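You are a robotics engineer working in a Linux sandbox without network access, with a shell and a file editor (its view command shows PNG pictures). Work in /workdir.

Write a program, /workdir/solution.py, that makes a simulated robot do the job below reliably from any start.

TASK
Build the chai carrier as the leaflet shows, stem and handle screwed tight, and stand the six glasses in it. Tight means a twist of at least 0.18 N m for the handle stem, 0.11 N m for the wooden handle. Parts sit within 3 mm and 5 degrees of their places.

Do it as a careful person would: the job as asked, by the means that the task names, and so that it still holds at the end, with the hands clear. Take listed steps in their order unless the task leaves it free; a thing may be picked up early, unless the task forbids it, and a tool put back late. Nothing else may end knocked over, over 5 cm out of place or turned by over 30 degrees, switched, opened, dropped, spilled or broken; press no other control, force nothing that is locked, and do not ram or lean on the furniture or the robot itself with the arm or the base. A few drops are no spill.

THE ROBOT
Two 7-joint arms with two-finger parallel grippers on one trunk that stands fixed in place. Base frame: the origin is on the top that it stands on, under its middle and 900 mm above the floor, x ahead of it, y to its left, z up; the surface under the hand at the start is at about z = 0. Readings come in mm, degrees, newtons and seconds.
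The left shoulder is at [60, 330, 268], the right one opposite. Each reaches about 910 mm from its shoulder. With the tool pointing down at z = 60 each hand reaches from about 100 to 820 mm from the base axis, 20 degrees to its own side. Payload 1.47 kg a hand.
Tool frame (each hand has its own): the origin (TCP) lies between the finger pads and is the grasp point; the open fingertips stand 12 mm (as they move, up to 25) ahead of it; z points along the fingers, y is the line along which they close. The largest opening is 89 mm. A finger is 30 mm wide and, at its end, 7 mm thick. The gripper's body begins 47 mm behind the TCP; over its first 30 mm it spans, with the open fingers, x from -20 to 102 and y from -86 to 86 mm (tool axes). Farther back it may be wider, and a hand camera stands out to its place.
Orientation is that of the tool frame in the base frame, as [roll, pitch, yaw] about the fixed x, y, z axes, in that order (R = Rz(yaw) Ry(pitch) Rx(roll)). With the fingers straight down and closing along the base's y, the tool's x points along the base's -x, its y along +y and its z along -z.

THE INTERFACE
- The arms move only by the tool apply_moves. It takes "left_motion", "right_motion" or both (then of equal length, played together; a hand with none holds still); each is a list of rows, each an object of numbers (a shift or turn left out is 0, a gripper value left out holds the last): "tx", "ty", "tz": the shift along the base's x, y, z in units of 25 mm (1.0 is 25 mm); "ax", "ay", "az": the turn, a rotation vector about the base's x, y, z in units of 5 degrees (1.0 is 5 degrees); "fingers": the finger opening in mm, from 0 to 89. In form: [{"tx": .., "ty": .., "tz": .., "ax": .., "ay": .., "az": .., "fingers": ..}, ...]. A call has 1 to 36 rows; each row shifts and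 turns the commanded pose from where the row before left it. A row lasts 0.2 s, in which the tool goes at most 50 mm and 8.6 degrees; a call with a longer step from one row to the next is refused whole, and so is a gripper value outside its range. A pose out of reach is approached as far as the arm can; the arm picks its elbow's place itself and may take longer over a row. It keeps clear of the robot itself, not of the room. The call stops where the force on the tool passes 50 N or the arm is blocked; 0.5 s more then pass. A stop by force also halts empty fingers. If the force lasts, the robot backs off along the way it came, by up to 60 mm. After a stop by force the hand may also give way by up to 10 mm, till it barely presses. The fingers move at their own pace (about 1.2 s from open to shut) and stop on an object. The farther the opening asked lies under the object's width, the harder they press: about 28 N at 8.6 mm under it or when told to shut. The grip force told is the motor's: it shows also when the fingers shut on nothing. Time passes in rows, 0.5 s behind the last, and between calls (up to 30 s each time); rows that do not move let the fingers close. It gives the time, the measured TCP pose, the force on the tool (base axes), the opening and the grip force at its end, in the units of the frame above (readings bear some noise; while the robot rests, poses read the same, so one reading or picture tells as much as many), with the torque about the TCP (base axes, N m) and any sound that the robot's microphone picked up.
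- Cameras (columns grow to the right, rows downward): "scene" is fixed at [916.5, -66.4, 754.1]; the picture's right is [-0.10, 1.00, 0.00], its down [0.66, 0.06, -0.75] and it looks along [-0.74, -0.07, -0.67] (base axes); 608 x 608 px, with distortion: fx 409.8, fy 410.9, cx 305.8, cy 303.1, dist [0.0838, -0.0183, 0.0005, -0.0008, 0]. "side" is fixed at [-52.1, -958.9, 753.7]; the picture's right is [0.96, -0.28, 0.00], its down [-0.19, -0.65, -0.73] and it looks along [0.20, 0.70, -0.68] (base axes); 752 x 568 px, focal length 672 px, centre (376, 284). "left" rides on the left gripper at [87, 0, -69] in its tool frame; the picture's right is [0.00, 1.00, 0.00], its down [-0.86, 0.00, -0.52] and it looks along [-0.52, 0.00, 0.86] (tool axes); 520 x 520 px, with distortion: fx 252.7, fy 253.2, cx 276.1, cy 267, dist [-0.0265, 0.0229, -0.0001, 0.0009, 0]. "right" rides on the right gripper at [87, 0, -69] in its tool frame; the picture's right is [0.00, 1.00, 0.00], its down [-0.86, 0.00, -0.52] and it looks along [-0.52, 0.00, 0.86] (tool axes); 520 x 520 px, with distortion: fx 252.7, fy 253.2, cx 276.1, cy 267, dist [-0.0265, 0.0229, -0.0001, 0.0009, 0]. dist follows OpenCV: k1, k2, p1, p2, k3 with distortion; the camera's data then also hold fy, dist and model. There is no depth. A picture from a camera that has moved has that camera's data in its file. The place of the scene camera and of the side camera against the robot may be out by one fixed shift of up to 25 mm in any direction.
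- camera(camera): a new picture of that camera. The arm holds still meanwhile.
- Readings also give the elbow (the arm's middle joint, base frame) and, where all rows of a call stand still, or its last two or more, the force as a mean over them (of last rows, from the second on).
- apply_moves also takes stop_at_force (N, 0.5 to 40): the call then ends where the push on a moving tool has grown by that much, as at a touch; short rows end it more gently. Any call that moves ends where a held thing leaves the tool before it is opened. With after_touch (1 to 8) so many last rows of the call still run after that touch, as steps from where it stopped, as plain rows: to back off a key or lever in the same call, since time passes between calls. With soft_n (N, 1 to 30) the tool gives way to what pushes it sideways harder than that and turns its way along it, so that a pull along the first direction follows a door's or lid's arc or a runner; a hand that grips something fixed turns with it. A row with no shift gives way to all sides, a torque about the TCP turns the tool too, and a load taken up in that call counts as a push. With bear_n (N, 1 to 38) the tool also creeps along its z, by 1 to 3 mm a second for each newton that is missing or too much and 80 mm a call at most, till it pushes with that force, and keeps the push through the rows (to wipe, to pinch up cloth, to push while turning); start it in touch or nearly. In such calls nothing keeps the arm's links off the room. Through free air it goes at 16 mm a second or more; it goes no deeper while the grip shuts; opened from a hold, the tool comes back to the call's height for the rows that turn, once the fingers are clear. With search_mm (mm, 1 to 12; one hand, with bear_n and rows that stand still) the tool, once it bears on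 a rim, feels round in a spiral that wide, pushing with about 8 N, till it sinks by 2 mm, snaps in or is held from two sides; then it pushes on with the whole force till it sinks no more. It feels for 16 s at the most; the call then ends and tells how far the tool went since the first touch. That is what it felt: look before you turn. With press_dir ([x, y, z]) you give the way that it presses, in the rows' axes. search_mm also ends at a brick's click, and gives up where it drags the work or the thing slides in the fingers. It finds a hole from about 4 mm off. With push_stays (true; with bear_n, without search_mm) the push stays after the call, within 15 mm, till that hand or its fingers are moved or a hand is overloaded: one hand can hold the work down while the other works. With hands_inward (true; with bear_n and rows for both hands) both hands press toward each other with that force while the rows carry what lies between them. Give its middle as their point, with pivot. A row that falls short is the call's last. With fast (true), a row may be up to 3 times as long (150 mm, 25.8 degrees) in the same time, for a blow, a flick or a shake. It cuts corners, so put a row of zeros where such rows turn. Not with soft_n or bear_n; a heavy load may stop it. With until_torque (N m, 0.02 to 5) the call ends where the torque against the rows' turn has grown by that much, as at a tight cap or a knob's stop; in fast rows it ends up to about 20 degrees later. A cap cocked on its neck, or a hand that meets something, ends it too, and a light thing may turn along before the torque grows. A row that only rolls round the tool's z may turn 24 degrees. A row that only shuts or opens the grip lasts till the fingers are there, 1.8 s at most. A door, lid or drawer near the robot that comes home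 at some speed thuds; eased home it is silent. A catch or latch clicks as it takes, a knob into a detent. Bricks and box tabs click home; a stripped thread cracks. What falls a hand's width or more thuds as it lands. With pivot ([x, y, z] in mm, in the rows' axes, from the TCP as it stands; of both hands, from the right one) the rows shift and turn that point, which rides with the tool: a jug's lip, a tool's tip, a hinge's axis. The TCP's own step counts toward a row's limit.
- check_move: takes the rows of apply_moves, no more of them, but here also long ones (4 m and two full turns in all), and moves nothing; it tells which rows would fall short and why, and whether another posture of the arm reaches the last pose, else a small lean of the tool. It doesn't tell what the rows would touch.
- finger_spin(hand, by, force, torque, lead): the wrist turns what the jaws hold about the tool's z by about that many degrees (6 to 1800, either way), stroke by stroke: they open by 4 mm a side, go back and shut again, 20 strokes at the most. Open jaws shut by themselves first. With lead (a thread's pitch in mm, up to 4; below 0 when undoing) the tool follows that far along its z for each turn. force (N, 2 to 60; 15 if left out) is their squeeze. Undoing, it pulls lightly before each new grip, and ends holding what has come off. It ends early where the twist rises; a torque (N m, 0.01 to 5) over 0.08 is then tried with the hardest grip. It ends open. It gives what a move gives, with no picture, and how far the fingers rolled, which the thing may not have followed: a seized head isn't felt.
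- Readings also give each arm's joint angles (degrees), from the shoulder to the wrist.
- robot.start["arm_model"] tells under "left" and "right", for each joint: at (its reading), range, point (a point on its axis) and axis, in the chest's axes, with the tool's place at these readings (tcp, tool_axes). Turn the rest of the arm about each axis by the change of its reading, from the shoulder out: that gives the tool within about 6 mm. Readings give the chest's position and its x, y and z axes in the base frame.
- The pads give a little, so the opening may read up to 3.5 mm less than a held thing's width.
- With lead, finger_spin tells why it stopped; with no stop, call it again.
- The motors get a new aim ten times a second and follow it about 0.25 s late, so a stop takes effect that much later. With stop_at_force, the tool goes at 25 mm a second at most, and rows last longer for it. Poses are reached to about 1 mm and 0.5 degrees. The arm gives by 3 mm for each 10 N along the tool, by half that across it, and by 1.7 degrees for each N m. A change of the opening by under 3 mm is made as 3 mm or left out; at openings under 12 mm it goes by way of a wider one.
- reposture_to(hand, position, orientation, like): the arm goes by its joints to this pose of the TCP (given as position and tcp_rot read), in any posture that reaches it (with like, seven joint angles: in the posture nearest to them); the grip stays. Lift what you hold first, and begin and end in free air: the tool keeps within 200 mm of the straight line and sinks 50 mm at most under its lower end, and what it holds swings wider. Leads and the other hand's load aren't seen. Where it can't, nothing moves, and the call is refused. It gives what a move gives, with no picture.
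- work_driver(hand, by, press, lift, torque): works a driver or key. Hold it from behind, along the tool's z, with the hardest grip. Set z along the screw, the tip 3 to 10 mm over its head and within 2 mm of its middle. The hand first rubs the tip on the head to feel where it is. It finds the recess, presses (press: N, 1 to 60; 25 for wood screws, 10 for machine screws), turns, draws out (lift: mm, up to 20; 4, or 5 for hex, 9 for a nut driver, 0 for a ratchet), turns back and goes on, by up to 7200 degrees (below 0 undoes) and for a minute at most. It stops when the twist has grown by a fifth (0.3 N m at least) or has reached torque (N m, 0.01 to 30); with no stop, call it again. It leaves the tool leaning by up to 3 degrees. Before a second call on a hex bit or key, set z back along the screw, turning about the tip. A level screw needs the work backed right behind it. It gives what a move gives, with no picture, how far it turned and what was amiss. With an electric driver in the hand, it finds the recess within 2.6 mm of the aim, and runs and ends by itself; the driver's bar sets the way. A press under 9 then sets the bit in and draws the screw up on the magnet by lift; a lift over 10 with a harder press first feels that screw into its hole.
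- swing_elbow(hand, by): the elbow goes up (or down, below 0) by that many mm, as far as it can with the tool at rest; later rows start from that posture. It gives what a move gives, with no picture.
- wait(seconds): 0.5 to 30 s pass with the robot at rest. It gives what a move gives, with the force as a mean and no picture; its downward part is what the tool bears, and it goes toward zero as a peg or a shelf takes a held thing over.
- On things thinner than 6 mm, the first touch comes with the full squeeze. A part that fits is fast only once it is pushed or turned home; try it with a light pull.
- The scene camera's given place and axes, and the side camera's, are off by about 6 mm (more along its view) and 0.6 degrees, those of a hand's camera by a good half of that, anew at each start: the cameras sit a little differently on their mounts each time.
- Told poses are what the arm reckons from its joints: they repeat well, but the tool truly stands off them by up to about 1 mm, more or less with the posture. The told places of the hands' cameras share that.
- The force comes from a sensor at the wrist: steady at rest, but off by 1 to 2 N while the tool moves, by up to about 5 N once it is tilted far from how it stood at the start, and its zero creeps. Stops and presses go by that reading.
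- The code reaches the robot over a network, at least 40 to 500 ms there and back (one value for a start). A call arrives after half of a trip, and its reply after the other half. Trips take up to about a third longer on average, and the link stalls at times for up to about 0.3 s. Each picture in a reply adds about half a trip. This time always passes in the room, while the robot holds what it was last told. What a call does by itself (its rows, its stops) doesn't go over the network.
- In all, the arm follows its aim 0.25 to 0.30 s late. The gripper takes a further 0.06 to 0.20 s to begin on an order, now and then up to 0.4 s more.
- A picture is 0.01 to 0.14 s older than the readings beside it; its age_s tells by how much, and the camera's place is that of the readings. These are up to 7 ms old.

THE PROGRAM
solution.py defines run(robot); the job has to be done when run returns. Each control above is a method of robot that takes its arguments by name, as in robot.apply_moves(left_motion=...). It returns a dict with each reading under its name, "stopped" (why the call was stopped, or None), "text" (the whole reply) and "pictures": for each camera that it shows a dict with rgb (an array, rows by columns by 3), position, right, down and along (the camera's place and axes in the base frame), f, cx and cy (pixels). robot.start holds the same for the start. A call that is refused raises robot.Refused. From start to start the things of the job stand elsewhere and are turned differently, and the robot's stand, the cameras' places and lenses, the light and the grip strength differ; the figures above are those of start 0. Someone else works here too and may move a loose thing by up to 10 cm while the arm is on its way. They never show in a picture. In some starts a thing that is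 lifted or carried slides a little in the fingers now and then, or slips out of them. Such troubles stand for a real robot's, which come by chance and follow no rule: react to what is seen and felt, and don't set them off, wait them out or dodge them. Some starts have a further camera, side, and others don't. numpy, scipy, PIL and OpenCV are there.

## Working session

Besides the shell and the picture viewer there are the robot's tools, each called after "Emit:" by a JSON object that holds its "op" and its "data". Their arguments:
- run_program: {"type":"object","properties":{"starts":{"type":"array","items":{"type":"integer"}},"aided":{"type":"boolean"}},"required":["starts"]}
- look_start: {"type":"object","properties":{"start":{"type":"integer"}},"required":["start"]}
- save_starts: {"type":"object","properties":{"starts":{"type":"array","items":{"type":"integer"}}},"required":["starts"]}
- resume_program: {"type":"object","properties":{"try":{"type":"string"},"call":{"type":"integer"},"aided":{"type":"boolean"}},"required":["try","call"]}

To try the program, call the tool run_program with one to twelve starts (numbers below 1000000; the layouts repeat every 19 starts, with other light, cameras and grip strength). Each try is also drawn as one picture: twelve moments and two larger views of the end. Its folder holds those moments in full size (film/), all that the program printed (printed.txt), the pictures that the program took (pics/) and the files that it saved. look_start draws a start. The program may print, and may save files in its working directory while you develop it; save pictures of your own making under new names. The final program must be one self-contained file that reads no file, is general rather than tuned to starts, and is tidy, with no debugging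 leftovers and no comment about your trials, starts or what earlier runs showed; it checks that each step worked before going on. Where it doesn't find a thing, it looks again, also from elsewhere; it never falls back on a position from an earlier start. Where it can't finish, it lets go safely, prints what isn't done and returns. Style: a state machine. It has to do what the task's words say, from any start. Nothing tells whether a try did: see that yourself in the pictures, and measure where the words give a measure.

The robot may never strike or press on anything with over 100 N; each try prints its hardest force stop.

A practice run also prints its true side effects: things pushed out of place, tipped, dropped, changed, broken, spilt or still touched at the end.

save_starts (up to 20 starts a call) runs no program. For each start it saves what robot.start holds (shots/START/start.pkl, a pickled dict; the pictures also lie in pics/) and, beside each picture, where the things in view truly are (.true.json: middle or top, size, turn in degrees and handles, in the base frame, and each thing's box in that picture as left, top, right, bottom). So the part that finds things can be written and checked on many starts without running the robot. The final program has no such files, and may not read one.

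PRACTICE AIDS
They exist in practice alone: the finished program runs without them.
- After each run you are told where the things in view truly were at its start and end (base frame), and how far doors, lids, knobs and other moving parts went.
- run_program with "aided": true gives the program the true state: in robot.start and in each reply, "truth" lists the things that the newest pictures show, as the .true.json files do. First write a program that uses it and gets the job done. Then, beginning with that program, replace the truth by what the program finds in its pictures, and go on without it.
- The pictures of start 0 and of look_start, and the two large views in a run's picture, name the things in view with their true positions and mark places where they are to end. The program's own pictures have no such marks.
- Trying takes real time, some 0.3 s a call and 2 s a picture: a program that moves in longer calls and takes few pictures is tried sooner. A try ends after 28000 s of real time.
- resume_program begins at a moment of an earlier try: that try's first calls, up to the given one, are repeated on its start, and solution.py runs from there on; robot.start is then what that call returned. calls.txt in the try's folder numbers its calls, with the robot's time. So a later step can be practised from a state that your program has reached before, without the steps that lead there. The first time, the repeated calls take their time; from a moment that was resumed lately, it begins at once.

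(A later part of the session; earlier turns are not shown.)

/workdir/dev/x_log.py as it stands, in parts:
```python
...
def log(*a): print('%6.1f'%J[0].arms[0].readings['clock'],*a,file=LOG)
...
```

Emit:
{"op": "run_program", "data": {"starts": [0,1,2,3,4,5,6,7,8,9,10,11], "aided": true}}

```text
start 0: the program ran to its end; ended at 253 s after 170 calls; force stops 0; side effects: none; picture: runs/023_start0/film.png
truly, at the start (base frame, mm): carrier base middle [274.0, -200.0, 39.0], turned -90.0 degrees; glass rack middle [235.0, -527.0, 23.0], turned -101.0 degrees; brass pillar middle [429.0, -380.0, 36.0], turned 90.0 degrees; brass pillar middle [429.0, -420.0, 36.0], turned 90.0 degrees; brass pillar middle [429.0, -460.0, 36.0], turned 90.0 degrees; brass pillar middle [429.0, -500.0, 36.0], turned 90.0 degrees; chai glass middle [25.0, -160.0, 43.0], turned -34.0 degrees; chai glass middle [417.0, -12.0, 43.0], turned 159.0 degrees; chai glass middle [178.0, -12.0, 43.0], turned -57.0 degrees; chai glass middle [397.0, 263.0, 43.0], turned 88.0 degrees; chai glass middle [278.0, 202.0, 43.0], turned 43.0 degrees; chai glass middle [322.0, 101.0, 43.0], turned -10.0 degrees; handle stem middle [420.0, -199.0, 13.0], turned 58.0 degrees; wooden handle middle [429.0, -552.0, 32.0], turned 0.0 degrees; parts board middle [429.0, -470.0, 12.0], turned -90.0 degrees; leaflet middle [591.0, -21.0, 133.0], turned -91.0 degrees
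truly, at the end (base frame, mm): carrier base middle [273.0, -200.0, 39.0], turned -90.0 degrees; glass rack middle [273.0, -200.0, 59.0], turned 90.0 degrees; brass pillar middle [345.0, -318.0, 36.0], turned -146.0 degrees; brass pillar middle [345.0, -82.0, 36.0], turned -163.0 degrees; brass pillar middle [200.0, -82.0, 36.0], turned -118.0 degrees; brass pillar middle [201.0, -318.0, 36.0], turned -173.0 degrees; chai glass middle [25.0, -160.0, 43.0], turned -34.0 degrees; chai glass middle [417.0, -12.0, 43.0], turned 159.0 degrees; chai glass middle [178.0, -12.0, 43.0], turned -57.0 degrees; chai glass middle [397.0, 263.0, 43.0], turned 88.0 degrees; chai glass middle [278.0, 202.0, 43.0], turned 43.0 degrees; chai glass middle [322.0, 101.0, 43.0], turned -10.0 degrees; handle stem middle [420.0, -199.0, 13.0], turned 58.0 degrees; wooden handle middle [429.0, -552.0, 32.0], turned 0.0 degrees; leaflet middle [591.0, -21.0, 133.0], turned -91.0 degrees; parts board middle [429.0, -470.0, 12.0], turned -90.0 degrees
truly, parts that move: spray bottle trigger turns from 0 (shut) to 20 (open) degrees: -0 at the start, -0 to -0 on the way, -0 at the end
Not done: rack (1), stem (1), glass (6), handle (1), tightening the stem, tightening the handle
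Last troubles: the right hand cannot get there; the right hand cannot get there; the right hand cannot get there
troubles 5

start 1: the program ran to its end; ended at 919 s after 594 calls; force stops 0; side effects: none; picture: runs/023_start1/film.png
truly, at the start (base frame, mm): carrier base middle [206.0, -33.0, 39.0], turned -173.0 degrees; glass rack middle [222.0, -336.0, 23.0], turned -91.0 degrees; brass pillar middle [429.0, -180.0, 36.0], turned 90.0 degrees; brass pillar middle [429.0, -220.0, 36.0], turned 90.0 degrees; brass pillar middle [429.0, -260.0, 36.0], turned 90.0 degrees; brass pillar middle [429.0, -300.0, 36.0], turned 90.0 degrees; chai glass middle [396.0, 75.0, 43.0], turned 90.0 degrees; chai glass middle [301.0, 186.0, 43.0], turned -166.0 degrees; chai glass middle [186.0, 291.0, 43.0], turned 4.0 degrees; chai glass middle [387.0, 257.0, 43.0], turned 81.0 degrees; chai glass middle [375.0, 359.0, 43.0], turned 23.0 degrees; chai glass middle [275.0, 308.0, 43.0], turned 96.0 degrees; handle stem middle [110.0, 147.0, 13.0], turned 11.0 degrees; wooden handle middle [429.0, -352.0, 32.0], turned 0.0 degrees; leaflet middle [586.0, 226.0, 133.0], turned -85.0 degrees; watering can middle [650.0, -220.0, 105.0], turned 160.0 degrees
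truly, at the end (base frame, mm): carrier base middle [217.0, -41.0, 39.0], turned 171.0 degrees; glass rack middle [217.0, -42.0, 59.0], turned 171.0 degrees; brass pillar middle [323.0, -130.0, 36.0], turned 6.0 degrees; brass pillar middle [345.0, 12.0, 36.0], turned 14.0 degrees; brass pillar middle [111.0, 47.0, 36.0], turned 54.0 degrees; brass pillar middle [90.0, -95.0, 36.0], turned -153.0 degrees; chai glass middle [211.0, -85.0, 59.0], turned 111.0 degrees; chai glass middle [224.0, 2.0, 59.0], turned -174.0 degrees; chai glass middle [302.0, -8.0, 59.0], turned -34.0 degrees; chai glass middle [289.0, -98.0, 59.0], turned 91.0 degrees; chai glass middle [133.0, -73.0, 59.0], turned 161.0 degrees; chai glass middle [146.0, 14.0, 59.0], turned 9.0 degrees; handle stem middle [217.0, -41.0, 107.0], turned 12.0 degrees; wooden handle middle [288.0, -50.0, 78.0], turned -5.0 degrees; plate rest middle [222.0, -336.0, 10.0], turned -92.0 degrees; parts board middle [429.0, -270.0, 12.0], turned -90.0 degrees
Not done: handle (1), tightening the handle
Last troubles: the carrier is not where it was; the fingers have no proper grip on the handle; the carrier is not where it was
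troubles 5

start 2: the program ran to its end; ended at 585 s after 349 calls; force stops 0; side effects: none; picture: runs/023_start2/film.png
truly, at the start (base frame, mm): carrier base middle [224.0, -250.0, 39.0], turned -90.0 degrees; glass rack middle [133.0, -550.0, 23.0], turned -99.0 degrees; brass pillar middle [379.0, -430.0, 36.0], turned 90.0 degrees; brass pillar middle [379.0, -470.0, 36.0], turned 90.0 degrees; brass pillar middle [379.0, -510.0, 36.0], turned 90.0 degrees; brass pillar middle [379.0, -550.0, 36.0], turned 90.0 degrees; chai glass middle [362.0, -279.0, 43.0], turned 113.0 degrees; chai glass middle [288.0, -67.0, 43.0], turned -70.0 degrees; chai glass middle [48.0, -233.0, 43.0], turned 19.0 degrees; chai glass middle [359.0, 25.0, 43.0], turned 133.0 degrees; chai glass middle [366.0, 123.0, 43.0], turned -93.0 degrees; chai glass middle [215.0, 155.0, 43.0], turned 175.0 degrees; handle stem middle [149.0, 40.0, 13.0], turned -113.0 degrees; wooden handle middle [379.0, -602.0, 32.0], turned 0.0 degrees; leaflet middle [540.0, -106.0, 133.0], turned -82.0 degrees; watering can middle [600.0, -470.0, 105.0], turned 160.0 degrees
truly, at the end (base frame, mm): carrier base middle [224.0, -250.0, 39.0], turned -90.0 degrees; glass rack middle [133.0, -550.0, 23.0], turned -99.0 degrees; brass pillar middle [296.0, -132.0, 36.0], turned 160.0 degrees; brass pillar middle [297.0, -367.0, 36.0], turned 126.0 degrees; brass pillar middle [380.0, -511.0, 36.0], turned 89.0 degrees; brass pillar middle [152.0, -132.0, 36.0], turned 174.0 degrees; chai glass middle [261.0, 60.0, 43.0], turned -156.0 degrees; chai glass middle [215.0, -28.0, 43.0], turned -87.0 degrees; chai glass middle [48.0, -233.0, 43.0], turned 19.0 degrees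; chai glass middle [359.0, 25.0, 43.0], turned 133.0 degrees; chai glass middle [366.0, 123.0, 43.0], turned -93.0 degrees; chai glass middle [215.0, 155.0, 43.0], turned 175.0 degrees; handle stem middle [149.0, 40.0, 13.0], turned -113.0 degrees; wooden handle middle [379.0, -603.0, 32.0], turned 0.0 degrees; parts board middle [379.0, -521.0, 12.0], turned -90.0 degrees; watering can middle [600.0, -470.0, 105.0], turned 160.0 degrees
truly, parts that move: spray bottle trigger turns from 0 (shut) to 20 (open) degrees: -0 at the start, -0 to -0 on the way, -0 at the end
Not done: pillar (1), rack (1), stem (1), glass (6), handle (1), tightening the stem, tightening the handle
Last troubles: the right hand cannot get there; the arm fell short; the arm fell short
troubles 5

start 3: the program ran to its end; ended at 810 s after 537 calls; force stops 0; side effects: none; picture: runs/023_start3/film.png
truly, at the start (base frame, mm): carrier base middle [274.0, 0.0, 39.0], turned -90.0 degrees; glass rack middle [257.0, -343.0, 23.0], turned -103.0 degrees; brass pillar middle [429.0, -180.0, 36.0], turned 90.0 degrees; brass pillar middle [429.0, -220.0, 36.0], turned 90.0 degrees; brass pillar middle [429.0, -260.0, 36.0], turned 90.0 degrees; brass pillar middle [429.0, -300.0, 36.0], turned 90.0 degrees; chai glass middle [109.0, 136.0, 43.0], turned 46.0 degrees; chai glass middle [359.0, 395.0, 43.0], turned 49.0 degrees; chai glass middle [93.0, 28.0, 43.0], turned 76.0 degrees; chai glass middle [375.0, 275.0, 43.0], turned 59.0 degrees; chai glass middle [413.0, 126.0, 43.0], turned -18.0 degrees; chai glass middle [231.0, 224.0, 43.0], turned 129.0 degrees; handle stem middle [115.0, -67.0, 13.0], turned -134.0 degrees; wooden handle middle [429.0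, -352.0, 32.0], turned 0.0 degrees; leaflet middle [596.0, 152.0, 133.0], turned -85.0 degrees; parts board middle [429.0, -270.0, 12.0], turned -90.0 degrees
truly, at the end (base frame, mm): carrier base middle [274.0, 3.0, 39.0], turned -93.0 degrees; glass rack middle [274.0, 3.0, 59.0], turned -93.0 degrees; brass pillar middle [339.0, -119.0, 36.0], turned 175.0 degrees; brass pillar middle [209.0, 125.0, 36.0], turned 138.0 degrees; brass pillar middle [353.0, 116.0, 36.0], turned 132.0 degrees; brass pillar middle [195.0, -111.0, 36.0], turned 85.0 degrees; chai glass middle [321.0, 78.0, 59.0], turned -20.0 degrees; chai glass middle [224.0, -71.0, 59.0], turned 40.0 degrees; chai glass middle [317.0, 0.0, 59.0], turned 39.0 degrees; chai glass middle [312.0, -77.0, 59.0], turned 67.0 degrees; chai glass middle [229.0, 4.0, 59.0], turned -26.0 degrees; chai glass middle [234.0, 84.0, 59.0], turned 171.0 degrees; handle stem middle [274.0, 3.0, 107.0], turned 73.0 degrees; wooden handle middle [428.0, -352.0, 32.0], turned 1.0 degrees; plate rest middle [257.0, -343.0, 10.0], turned -103.0 degrees; parts board middle [427.0, -270.0, 12.0], turned -89.0 degrees
truly, parts that move: spray bottle trigger turns from 0 (shut) to 20 (open) degrees: -0 at the start, -0 to -0 on the way, -0 at the end
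Not done: glass (1), handle (1), tightening the handle
Last troubles: the fingers have no proper grip on the glass; the carrier is not where it was; the carrier is not where it was
troubles 5

start 4: the program ran to its end; ended at 912 s after 603 calls; force stops 0; side effects: none; picture: runs/023_start4/film.png
truly, at the start (base frame, mm): carrier base middle [200.0, -84.0, 39.0], turned 89.0 degrees; glass rack middle [246.0, -407.0, 23.0], turned -92.0 degrees; brass pillar middle [429.0, -280.0, 36.0], turned 90.0 degrees; brass pillar middle [429.0, -320.0, 36.0], turned 90.0 degrees; brass pillar middle [429.0, -360.0, 36.0], turned 90.0 degrees; brass pillar middle [429.0, -400.0, 36.0], turned 90.0 degrees; chai glass middle [150.0, 235.0, 43.0], turned -39.0 degrees; chai glass middle [194.0, 102.0, 43.0], turned 174.0 degrees; chai glass middle [289.0, 99.0, 43.0], turned -74.0 degrees; chai glass middle [408.0, -1.0, 43.0], turned 105.0 degrees; chai glass middle [422.0, 258.0, 43.0], turned 98.0 degrees; chai glass middle [248.0, 209.0, 43.0], turned 36.0 degrees; handle stem middle [393.0, -100.0, 13.0], turned 68.0 degrees; wooden handle middle [429.0, -452.0, 32.0], turned 0.0 degrees; leaflet middle [604.0, 50.0, 133.0], turned -89.0 degrees; parts board middle [429.0, -370.0, 12.0], turned -90.0 degrees
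truly, at the end (base frame, mm): carrier base middle [201.0, -85.0, 39.0], turned 88.0 degrees; glass rack middle [200.0, -85.0, 59.0], turned 88.0 degrees; brass pillar middle [276.0, 31.0, 36.0], turned -165.0 degrees; brass pillar middle [132.0, 35.0, 36.0], turned 78.0 degrees; brass pillar middle [269.0, -205.0, 36.0], turned -168.0 degrees; brass pillar middle [125.0, -201.0, 36.0], turned -83.0 degrees; chai glass middle [244.0, -163.0, 59.0], turned -52.0 degrees; chai glass middle [245.0, -86.0, 59.0], turned 134.0 degrees; chai glass middle [157.0, -83.0, 59.0], turned -156.0 degrees; chai glass middle [246.0, -8.0, 59.0], turned 53.0 degrees; chai glass middle [156.0, -161.0, 59.0], turned -40.0 degrees; chai glass middle [158.0, -4.0, 59.0], turned 146.0 degrees; handle stem middle [201.0, -85.0, 107.0], turned -110.0 degrees; wooden handle middle [201.0, -85.0, 161.0], turned -92.0 degrees; plate rest middle [245.0, -406.0, 10.0], turned -92.0 degrees; parts board middle [428.0, -369.0, 12.0], turned -90.0 degrees
truly, parts that move: spray bottle trigger turns from 0 (shut) to 20 (open) degrees: -0 at the start, -0 to -0 on the way, -0 at the end
Not done: handle (1), tightening the handle
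Last troubles: the carrier is not where it was; the carrier is not where it was; the carrier is not where it was
troubles 5

start 5: the program ran to its end; ended at 950 s after 618 calls; force stops 0; side effects: none; picture: runs/023_start5/film.png
truly, at the start (base frame, mm): carrier base middle [220.0, -56.0, 39.0], turned -7.0 degrees; glass rack middle [243.0, -347.0, 23.0], turned -69.0 degrees; brass pillar middle [429.0, -180.0, 36.0], turned 90.0 degrees; brass pillar middle [429.0, -220.0, 36.0], turned 90.0 degrees; brass pillar middle [429.0, -260.0, 36.0], turned 90.0 degrees; brass pillar middle [429.0, -300.0, 36.0], turned 90.0 degrees; chai glass middle [190.0, 123.0, 43.0], turned -155.0 degrees; chai glass middle [235.0, 437.0, 43.0], turned 175.0 degrees; chai glass middle [83.0, 170.0, 43.0], turned 114.0 degrees; chai glass middle [356.0, 220.0, 43.0], turned -152.0 degrees; chai glass middle [395.0, 304.0, 43.0], turned 179.0 degrees; chai glass middle [288.0, 317.0, 43.0], turned 150.0 degrees; handle stem middle [242.0, 226.0, 13.0], turned -167.0 degrees; wooden handle middle [429.0, -352.0, 32.0], turned 0.0 degrees; watering can middle [650.0, -220.0, 105.0], turned 160.0 degrees; parts board middle [429.0, -270.0, 12.0], turned -90.0 degrees
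truly, at the end (base frame, mm): carrier base middle [222.0, -56.0, 39.0], turned -7.0 degrees; glass rack middle [222.0, -55.0, 59.0], turned -7.0 degrees; brass pillar middle [331.0, -141.0, 36.0], turned 112.0 degrees; brass pillar middle [348.0, 2.0, 36.0], turned -102.0 degrees; brass pillar middle [113.0, 30.0, 36.0], turned 46.0 degrees; brass pillar middle [97.0, -113.0, 36.0], turned 176.0 degrees; chai glass middle [230.0, -12.0, 59.0], turned -111.0 degrees; chai glass middle [149.0, -4.0, 59.0], turned 43.0 degrees; chai glass middle [218.0, -99.0, 59.0], turned 109.0 degrees; chai glass middle [305.0, -20.0, 59.0], turned -179.0 degrees; chai glass middle [139.0, -92.0, 59.0], turned 94.0 degrees; chai glass middle [296.0, -107.0, 59.0], turned 116.0 degrees; handle stem middle [222.0, -56.0, 107.0], turned 1.0 degrees; wooden handle middle [222.0, -56.0, 161.0], turned 173.0 degrees; plate rest middle [244.0, -346.0, 10.0], turned -70.0 degrees; parts board middle [429.0, -269.0, 12.0], turned -90.0 degrees
truly, parts that move: spray bottle trigger turns from 0 (shut) to 20 (open) degrees: -0 at the start, -0 to -0 on the way, -0 at the end
Not done: handle (1), tightening the handle
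Last troubles: the carrier is not where it was; the carrier is not where it was; the carrier is not where it was
troubles 5

start 6: the program ran to its end; ended at 788 s after 487 calls; force stops 0; side effects: none; picture: runs/023_start6/film.png
truly, at the start (base frame, mm): carrier base middle [264.0, -110.0, 39.0], turned -92.0 degrees; glass rack middle [239.0, -436.0, 23.0], turned -107.0 degrees; brass pillar middle [427.0, -281.0, 36.0], turned 89.0 degrees; brass pillar middle [426.0, -321.0, 36.0], turned 89.0 degrees; brass pillar middle [426.0, -361.0, 36.0], turned 89.0 degrees; brass pillar middle [425.0, -401.0, 36.0], turned 89.0 degrees; chai glass middle [131.0, 163.0, 43.0], turned -2.0 degrees; chai glass middle [308.0, 261.0, 43.0], turned 82.0 degrees; chai glass middle [416.0, 57.0, 43.0], turned -105.0 degrees; chai glass middle [334.0, 124.0, 43.0], turned 3.0 degrees; chai glass middle [121.0, 59.0, 43.0], turned -168.0 degrees; chai glass middle [416.0, 244.0, 43.0], turned 175.0 degrees; handle stem middle [423.0, 322.0, 13.0], turned 24.0 degrees; wooden handle middle [424.0, -453.0, 32.0], turned -1.0 degrees; leaflet middle [607.0, 44.0, 133.0], turned -89.0 degrees; watering can middle [650.0, -320.0, 105.0], turned 160.0 degrees
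truly, at the end (base frame, mm): carrier base middle [261.0, -108.0, 39.0], turned -93.0 degrees; glass rack middle [261.0, -108.0, 59.0], turned 87.0 degrees; brass pillar middle [328.0, -229.0, 36.0], turned 175.0 degrees; brass pillar middle [339.0, 7.0, 36.0], turned 77.0 degrees; brass pillar middle [194.0, 13.0, 36.0], turned 165.0 degrees; brass pillar middle [184.0, -223.0, 36.0], turned -105.0 degrees; chai glass middle [222.0, -28.0, 59.0], turned -31.0 degrees; chai glass middle [215.0, -182.0, 59.0], turned -164.0 degrees; chai glass middle [305.0, -110.0, 59.0], turned -120.0 degrees; chai glass middle [303.0, -187.0, 59.0], turned -23.0 degrees; chai glass middle [219.0, -106.0, 59.0], turned -88.0 degrees; chai glass middle [310.0, -33.0, 59.0], turned -95.0 degrees; handle stem middle [261.0, -108.0, 107.0], turned -71.0 degrees; wooden handle middle [261.0, -108.0, 156.0], turned 97.0 degrees; plate rest middle [239.0, -435.0, 10.0], turned -107.0 degrees
truly, parts that move: spray bottle trigger turns from 0 (shut) to 20 (open) degrees: -0 at the start, -0 to -0 on the way, -0 at the end
The chai carrier is built and the six glasses stand in it.
troubles 1

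start 7: the program ran to its end; ended at 670 s after 412 calls; force stops 0; side effects: none; picture: runs/023_start7/film.png
truly, at the start (base frame, mm): carrier base middle [304.0, -204.0, 39.0], turned -90.0 degrees; glass rack middle [253.0, -496.0, 23.0], turned -89.0 degrees; brass pillar middle [429.0, -380.0, 36.0], turned 90.0 degrees; brass pillar middle [429.0, -420.0, 36.0], turned 90.0 degrees; brass pillar middle [429.0, -460.0, 36.0], turned 90.0 degrees; brass pillar middle [429.0, -500.0, 36.0], turned 90.0 degrees; chai glass middle [376.0, 26.0, 43.0], turned 98.0 degrees; chai glass middle [116.0, -120.0, 43.0], turned -78.0 degrees; chai glass middle [126.0, -10.0, 43.0], turned 55.0 degrees; chai glass middle [249.0, 269.0, 43.0], turned 177.0 degrees; chai glass middle [332.0, 161.0, 43.0], turned -165.0 degrees; chai glass middle [257.0, 49.0, 43.0], turned 62.0 degrees; handle stem middle [21.0, -158.0, 13.0], turned 122.0 degrees; wooden handle middle [429.0, -552.0, 32.0], turned 0.0 degrees; leaflet middle [579.0, -73.0, 133.0], turned -82.0 degrees; watering can middle [650.0, -420.0, 105.0], turned 160.0 degrees
truly, at the end (base frame, mm): carrier base middle [303.0, -205.0, 39.0], turned -90.0 degrees; glass rack middle [303.0, -205.0, 59.0], turned 90.0 degrees; brass pillar middle [375.0, -322.0, 36.0], turned 143.0 degrees; brass pillar middle [374.0, -86.0, 36.0], turned 163.0 degrees; brass pillar middle [230.0, -87.0, 36.0], turned -168.0 degrees; brass pillar middle [231.0, -323.0, 36.0], turned -135.0 degrees; chai glass middle [260.0, -206.0, 59.0], turned 72.0 degrees; chai glass middle [348.0, -206.0, 59.0], turned -174.0 degrees; chai glass middle [348.0, -285.0, 59.0], turned -22.0 degrees; chai glass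 middle [260.0, -284.0, 59.0], turned 122.0 degrees; chai glass middle [258.0, -126.0, 59.0], turned -106.0 degrees; chai glass middle [348.0, -127.0, 59.0], turned 55.0 degrees; handle stem middle [303.0, -205.0, 107.0], turned 159.0 degrees; wooden handle middle [303.0, -205.0, 156.0], turned 101.0 degrees; plate rest middle [253.0, -497.0, 10.0], turned -88.0 degrees
truly, parts that move: spray bottle trigger turns from 0 (shut) to 20 (open) degrees: -0 at the start, -0 to -0 on the way, -0 at the end
The chai carrier is built and the six glasses stand in it.
troubles 0

start 8: the program ran to its end; ended at 759 s after 398 calls; force stops 0; side effects: none; picture: runs/023_start8/film.png
truly, at the start (base frame, mm): carrier base middle [262.0, -197.0, 39.0], turned -91.0 degrees; glass rack middle [225.0, -536.0, 23.0], turned -110.0 degrees; brass pillar middle [429.0, -380.0, 36.0], turned 90.0 degrees; brass pillar middle [429.0, -420.0, 36.0], turned 90.0 degrees; brass pillar middle [429.0, -460.0, 36.0], turned 90.0 degrees; brass pillar middle [429.0, -500.0, 36.0], turned 90.0 degrees; chai glass middle [175.0, 13.0, 43.0], turned -138.0 degrees; chai glass middle [304.0, 78.0, 43.0], turned -4.0 degrees; chai glass middle [422.0, -223.0, 43.0], turned -162.0 degrees; chai glass middle [349.0, -11.0, 43.0], turned 175.0 degrees; chai glass middle [414.0, 116.0, 43.0], turned 106.0 degrees; chai glass middle [366.0, 257.0, 43.0], turned 54.0 degrees; handle stem middle [206.0, 193.0, 13.0], turned -179.0 degrees; wooden handle middle [429.0, -552.0, 32.0], turned 0.0 degrees; leaflet middle [594.0, -58.0, 133.0], turned -92.0 degrees; parts board middle [429.0, -470.0, 12.0], turned -90.0 degrees
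truly, at the end (base frame, mm): carrier base middle [265.0, -194.0, 39.0], turned -95.0 degrees; glass rack middle [266.0, -194.0, 59.0], turned 85.0 degrees; brass pillar middle [346.0, -82.0, 36.0], turned 134.0 degrees; brass pillar middle [203.0, -70.0, 36.0], turned -90.0 degrees; brass pillar middle [327.0, -317.0, 36.0], turned -153.0 degrees; brass pillar middle [184.0, -306.0, 36.0], turned -122.0 degrees; chai glass middle [316.0, -118.0, 59.0], turned 178.0 degrees; chai glass middle [229.0, -112.0, 59.0], turned 67.0 degrees; chai glass middle [310.0, -196.0, 59.0], turned 61.0 degrees; chai glass middle [220.0, -190.0, 59.0], turned 93.0 degrees; chai glass middle [303.0, -275.0, 59.0], turned 46.0 degrees; chai glass middle [215.0, -267.0, 59.0], turned -138.0 degrees; handle stem middle [265.0, -194.0, 107.0], turned -24.0 degrees; wooden handle middle [265.0, -194.0, 156.0], turned 97.0 degrees; plate rest middle [226.0, -536.0, 10.0], turned -110.0 degrees
truly, parts that move: spray bottle trigger turns from 0 (shut) to 20 (open) degrees: -0 at the start, -0 to -0 on the way, -0 at the end
The chai carrier is built and the six glasses stand in it.
troubles 0

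start 9: the program crashed; ended at 736 s after 451 calls; force stops 0; side effects: none; picture: runs/023_start9/film.png
truly, at the start (base frame, mm): carrier base middle [258.0, -251.0, 39.0], turned 179.0 degrees; glass rack middle [221.0, -543.0, 23.0], turned -100.0 degrees; brass pillar middle [429.0, -380.0, 36.0], turned 90.0 degrees; brass pillar middle [429.0, -420.0, 36.0], turned 90.0 degrees; brass pillar middle [429.0, -460.0, 36.0], turned 90.0 degrees; brass pillar middle [429.0, -500.0, 36.0], turned 90.0 degrees; chai glass middle [132.0, 160.0, 43.0], turned 144.0 degrees; chai glass middle [306.0, -88.0, 43.0], turned -178.0 degrees; chai glass middle [389.0, 22.0, 43.0], turned 69.0 degrees; chai glass middle [254.0, 70.0, 43.0], turned 167.0 degrees; chai glass middle [406.0, 234.0, 43.0], turned 172.0 degrees; chai glass middle [108.0, -1.0, 43.0], turned 133.0 degrees; handle stem middle [213.0, -114.0, 13.0], turned -14.0 degrees; wooden handle middle [429.0, -552.0, 32.0], turned 0.0 degrees; parts board middle [429.0, -470.0, 12.0], turned -90.0 degrees; leaflet middle [578.0, -67.0, 133.0], turned -94.0 degrees
truly, at the end (base frame, mm): carrier base middle [294.0, -250.0, 39.0], turned -160.0 degrees; glass rack middle [295.0, -250.0, 59.0], turned 20.0 degrees; brass pillar middle [380.0, -141.0, 36.0], turned 142.0 degrees; brass pillar middle [430.0, -276.0, 36.0], turned 120.0 degrees; brass pillar middle [209.0, -358.0, 36.0], turned -158.0 degrees; brass pillar middle [159.0, -223.0, 36.0], turned -122.0 degrees; chai glass middle [237.0, -317.0, 59.0], turned 86.0 degrees; chai glass middle [279.0, -210.0, 59.0], turned 175.0 degrees; chai glass middle [310.0, -292.0, 59.0], turned 48.0 degrees; chai glass middle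 [383.0, -265.0, 59.0], turned 87.0 degrees; chai glass middle [497.0, 215.0, 25.0], turned -176.0 degrees; chai glass middle [353.0, -183.0, 59.0], turned 155.0 degrees; handle stem middle [294.0, -250.0, 107.0], turned -50.0 degrees; wooden handle middle [429.0, -552.0, 32.0], turned 0.0 degrees; leaflet middle [578.0, -67.0, 133.0], turned -94.0 degrees; vacuum flask middle [810.0, 150.0, 136.0], turned 90.0 degrees
troubles 3
Traceback (most recent call last):
  File "solution.py", line 1571, in run
    try: j.run()
         ~~~~~^^
  File "solution.py", line 1311, in run
    state = state()
  File "solution.py", line 1516, in g
    try: r=f(s,*a,**k)
           ~^^^^^^^^^^
  File "solution.py", line 1386, in survey
    self.eyes.find_carrier(views)
    ~~~~~~~~~~~~~~~~~~~~~~^^^^^^^
  File "solution.py", line 1014, in find_carrier
    elif not self.follow_carrier(views):
             ~~~~~~~~~~~~~~~~~~~^^^^^^^
  File "solution.py", line 1022, in follow_carrier
    pose = self.follow(views, top, 20)
  File "solution.py", line 1516, in g
    try: r=f(s,*a,**k)
           ~^^^^^^^^^^
  File "solution.py", line 995, in follow
    pose, score, seen = fit(thing, views, (7, 4, 2, 2))
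                        ~~~^^^^^^^^^^^^^^^^^^^^^^^^^^^^
  File "solution.py", line 1544, in fit
    def fit(*a,**k): LAST[0]=_fit(*a,**k); return LAST[0]
                             ~~~~^^^^^^^^
  File "solution.py", line 716, in fit
    held, arm = frame is not None, views[0].arm
                                   ~~~~~^^^
IndexError: list index out of range

start 10: the program ran to its end; ended at 391 s after 288 calls; force stops 0; side effects: none; picture: runs/023_start10/film.png
truly, at the start (base frame, mm): carrier base middle [245.0, -251.0, 39.0], turned -89.0 degrees; glass rack middle [153.0, -533.0, 23.0], turned -87.0 degrees; brass pillar middle [379.0, -430.0, 36.0], turned 90.0 degrees; brass pillar middle [379.0, -470.0, 36.0], turned 90.0 degrees; brass pillar middle [379.0, -510.0, 36.0], turned 90.0 degrees; brass pillar middle [379.0, -550.0, 36.0], turned 90.0 degrees; chai glass middle [232.0, 11.0, 43.0], turned -42.0 degrees; chai glass middle [317.0, 198.0, 43.0], turned 148.0 degrees; chai glass middle [335.0, -55.0, 43.0], turned 69.0 degrees; chai glass middle [327.0, 75.0, 43.0], turned 12.0 degrees; chai glass middle [16.0, -144.0, 43.0], turned 111.0 degrees; chai glass middle [108.0, 115.0, 43.0], turned -52.0 degrees; handle stem middle [174.0, 214.0, 13.0], turned -34.0 degrees; wooden handle middle [379.0, -602.0, 32.0], turned 0.0 degrees; leaflet middle [544.0, -36.0, 133.0], turned -87.0 degrees; flask cup middle [760.0, 100.0, 241.0], turned 90.0 degrees
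truly, at the end (base frame, mm): carrier base middle [246.0, -254.0, 39.0], turned -90.0 degrees; glass rack middle [246.0, -253.0, 59.0], turned 90.0 degrees; brass pillar middle [318.0, -136.0, 36.0], turned -104.0 degrees; brass pillar middle [318.0, -371.0, 36.0], turned 100.0 degrees; brass pillar middle [174.0, -136.0, 36.0], turned 179.0 degrees; brass pillar middle [175.0, -372.0, 36.0], turned -175.0 degrees; chai glass middle [232.0, 11.0, 43.0], turned -42.0 degrees; chai glass middle [317.0, 198.0, 43.0], turned 148.0 degrees; chai glass middle [335.0, -55.0, 43.0], turned 69.0 degrees; chai glass middle [327.0, 75.0, 43.0], turned 12.0 degrees; chai glass middle [16.0, -144.0, 43.0], turned 111.0 degrees; chai glass middle [108.0, 115.0, 43.0], turned -52.0 degrees; handle stem middle [246.0, -254.0, 107.0], turned 103.0 degrees; wooden handle middle [379.0, -602.0, 32.0], turned 0.0 degrees; plate rest middle [154.0, -532.0, 10.0], turned -87.0 degrees; parts board middle [379.0, -520.0, 12.0], turned -90.0 degrees
truly, parts that move: spray bottle trigger turns from 0 (shut) to 20 (open) degrees: -0 at the start, -0 to -0 on the way, -0 at the end
Not done: glass (6), handle (1), tightening the handle
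Last troubles: the robot refuses every way for the right arm; the robot refuses every way for the right arm; the robot refuses every way for the right arm
troubles 5

start 11: the program ran to its end; ended at 417 s after 278 calls; force stops 0; side effects: none; picture: runs/023_start11/film.png
truly, at the start (base frame, mm): carrier base middle [262.0, -207.0, 39.0], turned -89.0 degrees; glass rack middle [236.0, -521.0, 23.0], turned -90.0 degrees; brass pillar middle [429.0, -380.0, 36.0], turned 90.0 degrees; brass pillar middle [429.0, -420.0, 36.0], turned 90.0 degrees; brass pillar middle [429.0, -460.0, 36.0], turned 90.0 degrees; brass pillar middle [429.0, -500.0, 36.0], turned 90.0 degrees; chai glass middle [100.0, 39.0, 43.0], turned 76.0 degrees; chai glass middle [404.0, -88.0, 43.0], turned -4.0 degrees; chai glass middle [279.0, 63.0, 43.0], turned 40.0 degrees; chai glass middle [414.0, 196.0, 43.0], turned -113.0 degrees; chai glass middle [381.0, 89.0, 43.0], turned 178.0 degrees; chai glass middle [248.0, 211.0, 43.0], turned 69.0 degrees; handle stem middle [122.0, 129.0, 13.0], turned -174.0 degrees; wooden handle middle [429.0, -552.0, 32.0], turned 0.0 degrees; plate rest middle [236.0, -521.0, 10.0], turned -90.0 degrees; leaflet middle [602.0, -66.0, 133.0], turned -88.0 degrees
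truly, at the end (base frame, mm): carrier base middle [260.0, -207.0, 39.0], turned -89.0 degrees; glass rack middle [260.0, -206.0, 59.0], turned 91.0 degrees; brass pillar middle [329.0, -87.0, 36.0], turned -159.0 degrees; brass pillar middle [334.0, -323.0, 36.0], turned -147.0 degrees; brass pillar middle [185.0, -90.0, 36.0], turned -63.0 degrees; brass pillar middle [190.0, -326.0, 36.0], turned -169.0 degrees; chai glass middle [100.0, 39.0, 43.0], turned 76.0 degrees; chai glass middle [404.0, -88.0, 43.0], turned -4.0 degrees; chai glass middle [279.0, 63.0, 43.0], turned 40.0 degrees; chai glass middle [414.0, 196.0, 43.0], turned -113.0 degrees; chai glass middle [381.0, 89.0, 43.0], turned 178.0 degrees; chai glass middle [248.0, 211.0, 43.0], turned 69.0 degrees; handle stem middle [122.0, 129.0, 13.0], turned -174.0 degrees; wooden handle middle [428.0, -551.0, 32.0], turned 0.0 degrees; plate rest middle [236.0, -521.0, 10.0], turned -90.0 degrees
truly, parts that move: spray bottle trigger turns from 0 (shut) to 20 (open) degrees: -0 at the start, -0 to -0 on the way, -0 at the end
Not done: stem (1), glass (6), handle (1), tightening the stem, tightening the handle
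Last troubles: the left hand cannot get there; the left hand cannot get there; the left hand cannot get there
troubles 5
```

```bash
cd /workdir; cat > dev/tr.sh <<'E'
#!/bin/bash
# tr.sh RUN: the events of each start
for d in $(ls -d /workdir/runs/$1_* | sort -V); do echo "== $(basename $d)"; grep "TROUBLE\|NEWCOMER\|EVENT\|END\|ORACLE\|SHIFTED\|MISSED\|screwed\|set_aside\|slide_base\|put_back\|parts False" $d/log.txt | cut -c1-${2:-150}; echo "   refusals: $(grep -c REFUSED $d/log.txt)"; done
E
chmod +x dev/tr.sh; dev/tr.sh 023 135
```

```text
== 023_start0
 233.9 TROUBLE in insert : the rack does not go in
 233.9 put_back right
 237.1 TROUBLE in put_back : the right hand cannot get there
 237.1 put_back right
 238.9 TROUBLE in put_back : the right hand cannot get there
 238.9 put_back right
 240.8 TROUBLE in put_back : the right hand cannot get there
 240.8 put_back right
 242.7 TROUBLE in put_back : the right hand cannot get there
 252.9 END troubles 5 real 352 cpu 15
   refusals: 0
== 023_start1
  54.1 slide_base [217.5 -35.    0. ]
 179.2   inspect SHIFTED [-0.4  0.  41.3] w 14.1 true-est(tool) [-1.3 -0.8  6.7] tilt 0 MISSED
 179.2   ORACLE inspect False [-1.3  0.8  0.3]
 210.3   inspect  [ 44.1 -39.   13.1] w 31.9 true-est(tool) [-1.2  1.5 13.7] tilt 13 MISSED
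 210.3   ORACLE inspect True [  1.5  -1.3 -13.6]
 225.8 set_aside stem[110. 147.  13.]
 351.2   screwed stem turned 1457 yaw -105 -> -122 T [-0.03, -0.03, 0.28] z 131.3
 407.1   ORACLE shows True
 472.6   ORACLE shows True
 530.0   ORACLE shows True
 530.0 set_aside handle[ 430. -353.   32.]
 565.9   inspect SHIFTED [-0.2  0.  26.8] w 23.9 true-est(tool) [ 2.1 -0.1  4.5] tilt 1 MISSED
 565.9   ORACLE inspect False [-0.1  2.1 -0.5]
 592.6 TROUBLE in start_thread : the carrier is not where it was
 592.6 put_back right
 598.0   inspect  [ 0.5  0.  30.1] w 23.9 true-est(tool) [4.1 0.4 0.4] tilt 0 MISSED
 598.0   ORACLE inspect True [ 0.5  4.1 -0.4]
 600.8   inspect SHIFTED [ 4.6  0.5 20.5] w 23.9 true-est(tool) [ 0.2 -0.  10. ] tilt 0 MISSED
 600.8   ORACLE inspect False [-0.   0.2 -0. ]
 677.8 TROUBLE in start_thread : the carrier is not where it was
 677.8 put_back right
 683.3   inspect  [-0.2  0.  30.7] w 23.9 true-est(tool) [ 3.7  0.3 -0.5] tilt 0 MISSED
 683.3   ORACLE inspect True [0.2 3.7 0.5]
 686.0   inspect SHIFTED [ 3.5  0.3 21.2] w 23.9 true-est(tool) [ 0.  -0.   9.6] tilt 0 MISSED
 686.0   ORACLE inspect False [-0.   0.  -0.6]
 762.5 TROUBLE in start_thread : the carrier is not where it was
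 762.5 put_back right
 768.0   inspect  [ 0.2  0.  30.3] w 23.9 true-est(tool) [ 3.6  0.8 -0.4] tilt 1 MISSED
 768.0   ORACLE inspect True [0.7 3.6 0.4]
 770.7   inspect SHIFTED [ 3.9  0.8 20.9] w 23.9 true-est(tool) [-0.2 -0.2  8.9] tilt 1 MISSED
 770.7   ORACLE inspect False [-0.2 -0.1  0.1]
 839.7 TROUBLE in grasp : the fingers have no proper grip on the handle
 912.0 TROUBLE in start_thread : the carrier is not where it was
 919.1 END troubles 5 real 1336 cpu 40
   refusals: 0
== 023_start2
  77.9 slide_base [ 224.7 -262.8   -0. ]
 134.4   inspect SHIFTED [-0.1  0.1 66.4] w 13.6 true-est(tool) [ -1.5   0.2 -17.7] tilt 0 MISSED
 134.4   ORACLE inspect False [-0.3  1.5 -0.3]
 165.3   inspect SHIFTED [ 0.2 -0.  66.3] w 14.0 true-est(tool) [ -1.1  -0.2 -17.8] tilt 0 MISSED
 165.3   ORACLE inspect False [-0.6  0.9 -0.2]
 176.8 set_aside pillar[ 388. -462.    7.]
 210.5 set_aside pillar[ 388. -462.    7.]
 241.8 set_aside pillar[ 388. -462.    7.]
 250.4 TROUBLE in grasp : the arm fell short
 307.6   parts False base[ 225. -250.   39.] pillar[ 296. -132.   36.]* pillar[ 152. -132.   36.]* pillar[ 297. -368.   36.]* rack[ 134
 359.0   parts False base[ 224. -250.   39.] pillar[ 296. -132.   36.]* pillar[ 152. -132.   36.]* pillar[ 297. -368.   36.]* rack[ 134
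 397.5 TROUBLE in fit_pillar : the right hand cannot get there
 397.5 put_back right
 463.4   parts False base[ 224. -250.   39.] pillar[ 296. -132.   36.]* pillar[ 152. -132.   36.]* pillar[ 297. -368.   36.]* rack[ 134
 514.8   parts False base[ 224. -250.   39.] pillar[ 296. -132.   36.]* pillar[ 152. -132.   36.]* pillar[ 297. -368.   36.]* rack[ 134
 555.1 TROUBLE in fit_pillar : the right hand cannot get there
 555.1 put_back right
 569.4 TROUBLE in put_back : the arm fell short
 569.4 put_back right
 572.6 TROUBLE in put_back : the arm fell short
 584.8 END troubles 5 real 695 cpu 38
   refusals: 10
== 023_start3
 208.0 set_aside stem[114. -68.  13.]
 259.9 set_aside stem[ 275. -210.   13.]
 385.9   screwed stem turned 1454 yaw 150 -> 136 T [-0.01, 0.05, 0.3] z 133.0
 415.8   ORACLE shows True
 443.1   ORACLE shows True
 467.8   ORACLE shows True
 493.2   ORACLE shows True
 519.5 TROUBLE in stand_glass : the glass does not show in its seat
 587.2 TROUBLE in stand_glass : the carrier is not where it was
 587.2 put_back left
 655.4 TROUBLE in grasp : the fingers have no proper grip on the glass
 719.5 TROUBLE in stand_glass : the carrier is not where it was
 719.5 put_back left
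 797.9 TROUBLE in stand_glass : the carrier is not where it was
 810.4 END troubles 5 real 1196 cpu 52
   refusals: 0
== 023_start4
 182.7   ORACLE shows True
 214.4 set_aside stem[394. -99.  13.]
 248.0 set_aside stem[410. -90.  13.]
 368.1   screwed stem turned 1456 yaw 150 -> 134 T [0.02, -0.03, 0.28] z 132.6
 395.8   ORACLE shows True
 449.4   ORACLE shows True
 509.7   ORACLE shows True
 541.5 set_aside handle[ 430. -451.   32.]
 572.0   inspect SHIFTED [-0.1 -0.  23.6] w 24.0 true-est(tool) [0.9 0.8 6.5] tilt 1 MISSED
 572.0   ORACLE inspect False [1.2 0.4 0.5]
 596.2 TROUBLE in start_thread : the carrier is not where it was
 596.2 put_back right
 671.6 TROUBLE in start_thread : the carrier is not where it was
 671.6 put_back right
 748.0 TROUBLE in start_thread : the carrier is not where it was
 748.0 put_back right
 826.6 TROUBLE in start_thread : the carrier is not where it was
 826.6 put_back right
 905.3 TROUBLE in start_thread : the carrier is not where it was
 912.1 END troubles 5 real 1300 cpu 44
   refusals: 0
== 023_start5
 220.9 set_aside stem[242. 225.  13.]
 251.7 set_aside stem[380. 105.  13.]
 376.3   screwed stem turned 1451 yaw 60 -> 49 T [-0.06, 0.05, 0.29] z 131.9
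 395.2   inspect  [-0.4  0.  76.3] w 55.7 true-est(tool) [-1.4  3.2  0.8] tilt 4 MISSED
 395.2   ORACLE inspect True [ 2.4 -2.5 -0.8]
 406.7   ORACLE shows True
 466.8   ORACLE shows True
 556.5 set_aside handle[ 429. -351.   32.]
 585.4   inspect SHIFTED [12.1 -0.  44.8] w 24.0 true-est(tool) [ -0.1  -0.2 -15.3] tilt 0 MISSED
 585.4   ORACLE inspect True [ 1.7  3.4 -1.2]
 614.0 TROUBLE in start_thread : the carrier is not where it was
 614.0 put_back right
 618.7   inspect  [-0.5  0.  29.6] w 24.0 true-est(tool) [1.8 0.8 4.3] tilt 2 MISSED
 618.7   ORACLE inspect True [ 1.6  1.2 -4.3]
 621.2   inspect SHIFTED [ 1.3  0.8 28.9] w 24.0 true-est(tool) [-0.3 -0.3  5.9] tilt 1 MISSED
 621.2   ORACLE inspect False [-0.4 -0.1 -0.9]
 698.0 TROUBLE in start_thread : the carrier is not where it was
 698.0 put_back right
 778.7 TROUBLE in start_thread : the carrier is not where it was
 778.7 put_back right
 861.1 TROUBLE in start_thread : the carrier is not where it was
 861.1 put_back right
 942.8 TROUBLE in start_thread : the carrier is not where it was
 949.8 END troubles 5 real 1349 cpu 46
   refusals: 0
== 023_start6
 157.3   ORACLE shows True
 187.2   ORACLE shows True
 221.1 set_aside stem[425. 322.  13.]
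 252.4 set_aside stem[425. 322.  13.]
 283.8 set_aside stem[410. 210.  13.]
 310.3 set_aside stem[410. 210.  13.]
 367.3   inspect SHIFTED [ 0.4  0.  84.4] w 24.9 true-est(tool) [-0.8  0.3  0.1] tilt 0 
 438.6   screwed stem turned 1447 yaw 30 -> 23 T [-0.07, -0.16, 0.29] z 145.3
 549.8   ORACLE shows True
 591.2   inspect  [ 0.6  0.  76.5] w 56.8 true-est(tool) [-3.5  0.7  0.7] tilt 0 MISSED
 591.2   ORACLE inspect True [-1.4  3.2 -0.7]
 607.0 set_aside handle[ 427. -453.   32.]
 607.0 TROUBLE in set_aside : no grip moves the handle
 677.2   inspect SHIFTED [-0.4 -0.  34.6] w 24.1 true-est(tool) [ 1.6  0.8 -1.6] tilt 4 
 779.1   screwed handle turned 1614 yaw 180 -> 6 T [-0.05, -0.07, 0.12] z 174.5
 787.9 END troubles 1 real 1303 cpu 33
   refusals: 0
== 023_start7
 212.5 set_aside stem[  21. -157.   13.]
 252.7 set_aside stem[260. 195.  13.]
 296.8   inspect SHIFTED [-0.2  0.  75.9] w 24.4 true-est(tool) [ 1.4 -0.9 -1.5] tilt 0 
 385.7   screwed stem turned 1608 yaw 105 -> -63 T [0.02, 0.03, 0.26] z 145.9
 414.9   ORACLE shows True
 442.4   ORACLE shows True
 471.0   ORACLE shows True
 497.7   ORACLE shows True
 661.4   screwed handle turned 1433 yaw 0 -> 7 T [0.0, -0.02, 0.14] z 169.9
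 669.6 END troubles 0 real 1147 cpu 31
   refusals: 0
== 023_start8
 254.2 set_aside stem[206. 192.  13.]
 292.2 set_aside stem[200. 135.  13.]
 425.8   screwed stem turned 1448 yaw 135 -> 127 T [-0.03, 0.0, 0.25] z 132.8
 462.5   ORACLE shows True
 523.9   ORACLE shows True
 587.0   ORACLE shows True
 623.9   ORACLE shows True
 643.1   inspect SHIFTED [-0.1  0.  27.3] w 24.0 true-est(tool) [ 2.6 -0.6  3.2] tilt 0 MISSED
 643.1   ORACLE inspect False [ 0.6 -2.6  0.8]
 747.4   screwed handle turned 1434 yaw 0 -> 6 T [-0.06, -0.05, 0.16] z 172.3
 758.5 END troubles 0 real 1223 cpu 26
   refusals: 0
== 023_start9
  67.3 slide_base [ 294.2 -250.6    0. ]
 135.5   EVENT apply_moves stopped in row 4 (right hand): the held thing left the tool; the commanded pose is now the measured one [] [
 135.5 TROUBLE in fit_pillar : stopped in row 4 (right hand): the held thing left the tool; the commanded pose is now the measured one
 313.5 set_aside stem[ 214. -114.   13.]
 354.7 set_aside stem[260. 180.  13.]
 474.7   screwed stem turned 1449 yaw 90 -> 81 T [0.1, 0.06, 0.32] z 132.6
 534.9   ORACLE shows True
 594.5   ORACLE shows True
 594.5 set_aside glass[131. 160.  42.]
 650.2 TROUBLE in grasp : the right hand cannot get there
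 736.2   EVENT apply_moves stopped in row 5 (right hand): the held thing left the tool; the commanded pose is now the measured one [] [
 736.2 TROUBLE in stand_glass : stopped in row 5 (right hand): the held thing left the tool; the commanded pose is now the measured one
 736.2 END troubles 3 real 1045 cpu 39
   refusals: 5
== 023_start10
 122.6   ORACLE shows True
 178.8   ORACLE shows True
 213.7 set_aside stem[173. 213.  13.]
 366.9   screwed stem turned 1466 yaw 75 -> 49 T [-0.1, -0.03, 0.26] z 138.0
 373.9 TROUBLE in grasp : the robot refuses every way for the right arm
 377.9 TROUBLE in survey : the robot refuses every way for the right arm
 381.6 TROUBLE in survey : the robot refuses every way for the right arm
 385.4 TROUBLE in survey : the robot refuses every way for the right arm
 389.1 TROUBLE in survey : the robot refuses every way for the right arm
 391.4 END troubles 5 real 617 cpu 19
   refusals: 26
== 023_start11
 210.0 set_aside stem[122. 128.  13.]
 212.5 TROUBLE in grasp : the right hand cannot get there
 257.0 set_aside stem[122. 128.  13.]
 268.6 TROUBLE in grasp : the left hand cannot get there
 306.3 set_aside stem[122. 128.  13.]
 317.7 TROUBLE in grasp : the left hand cannot get there
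 357.4 set_aside stem[122. 128.  13.]
 365.9 TROUBLE in grasp : the left hand cannot get there
 405.1 set_aside stem[122. 128.  13.]
 413.2 TROUBLE in grasp : the left hand cannot get there
 416.9 END troubles 5 real 506 cpu 44
   refusals: 2
```

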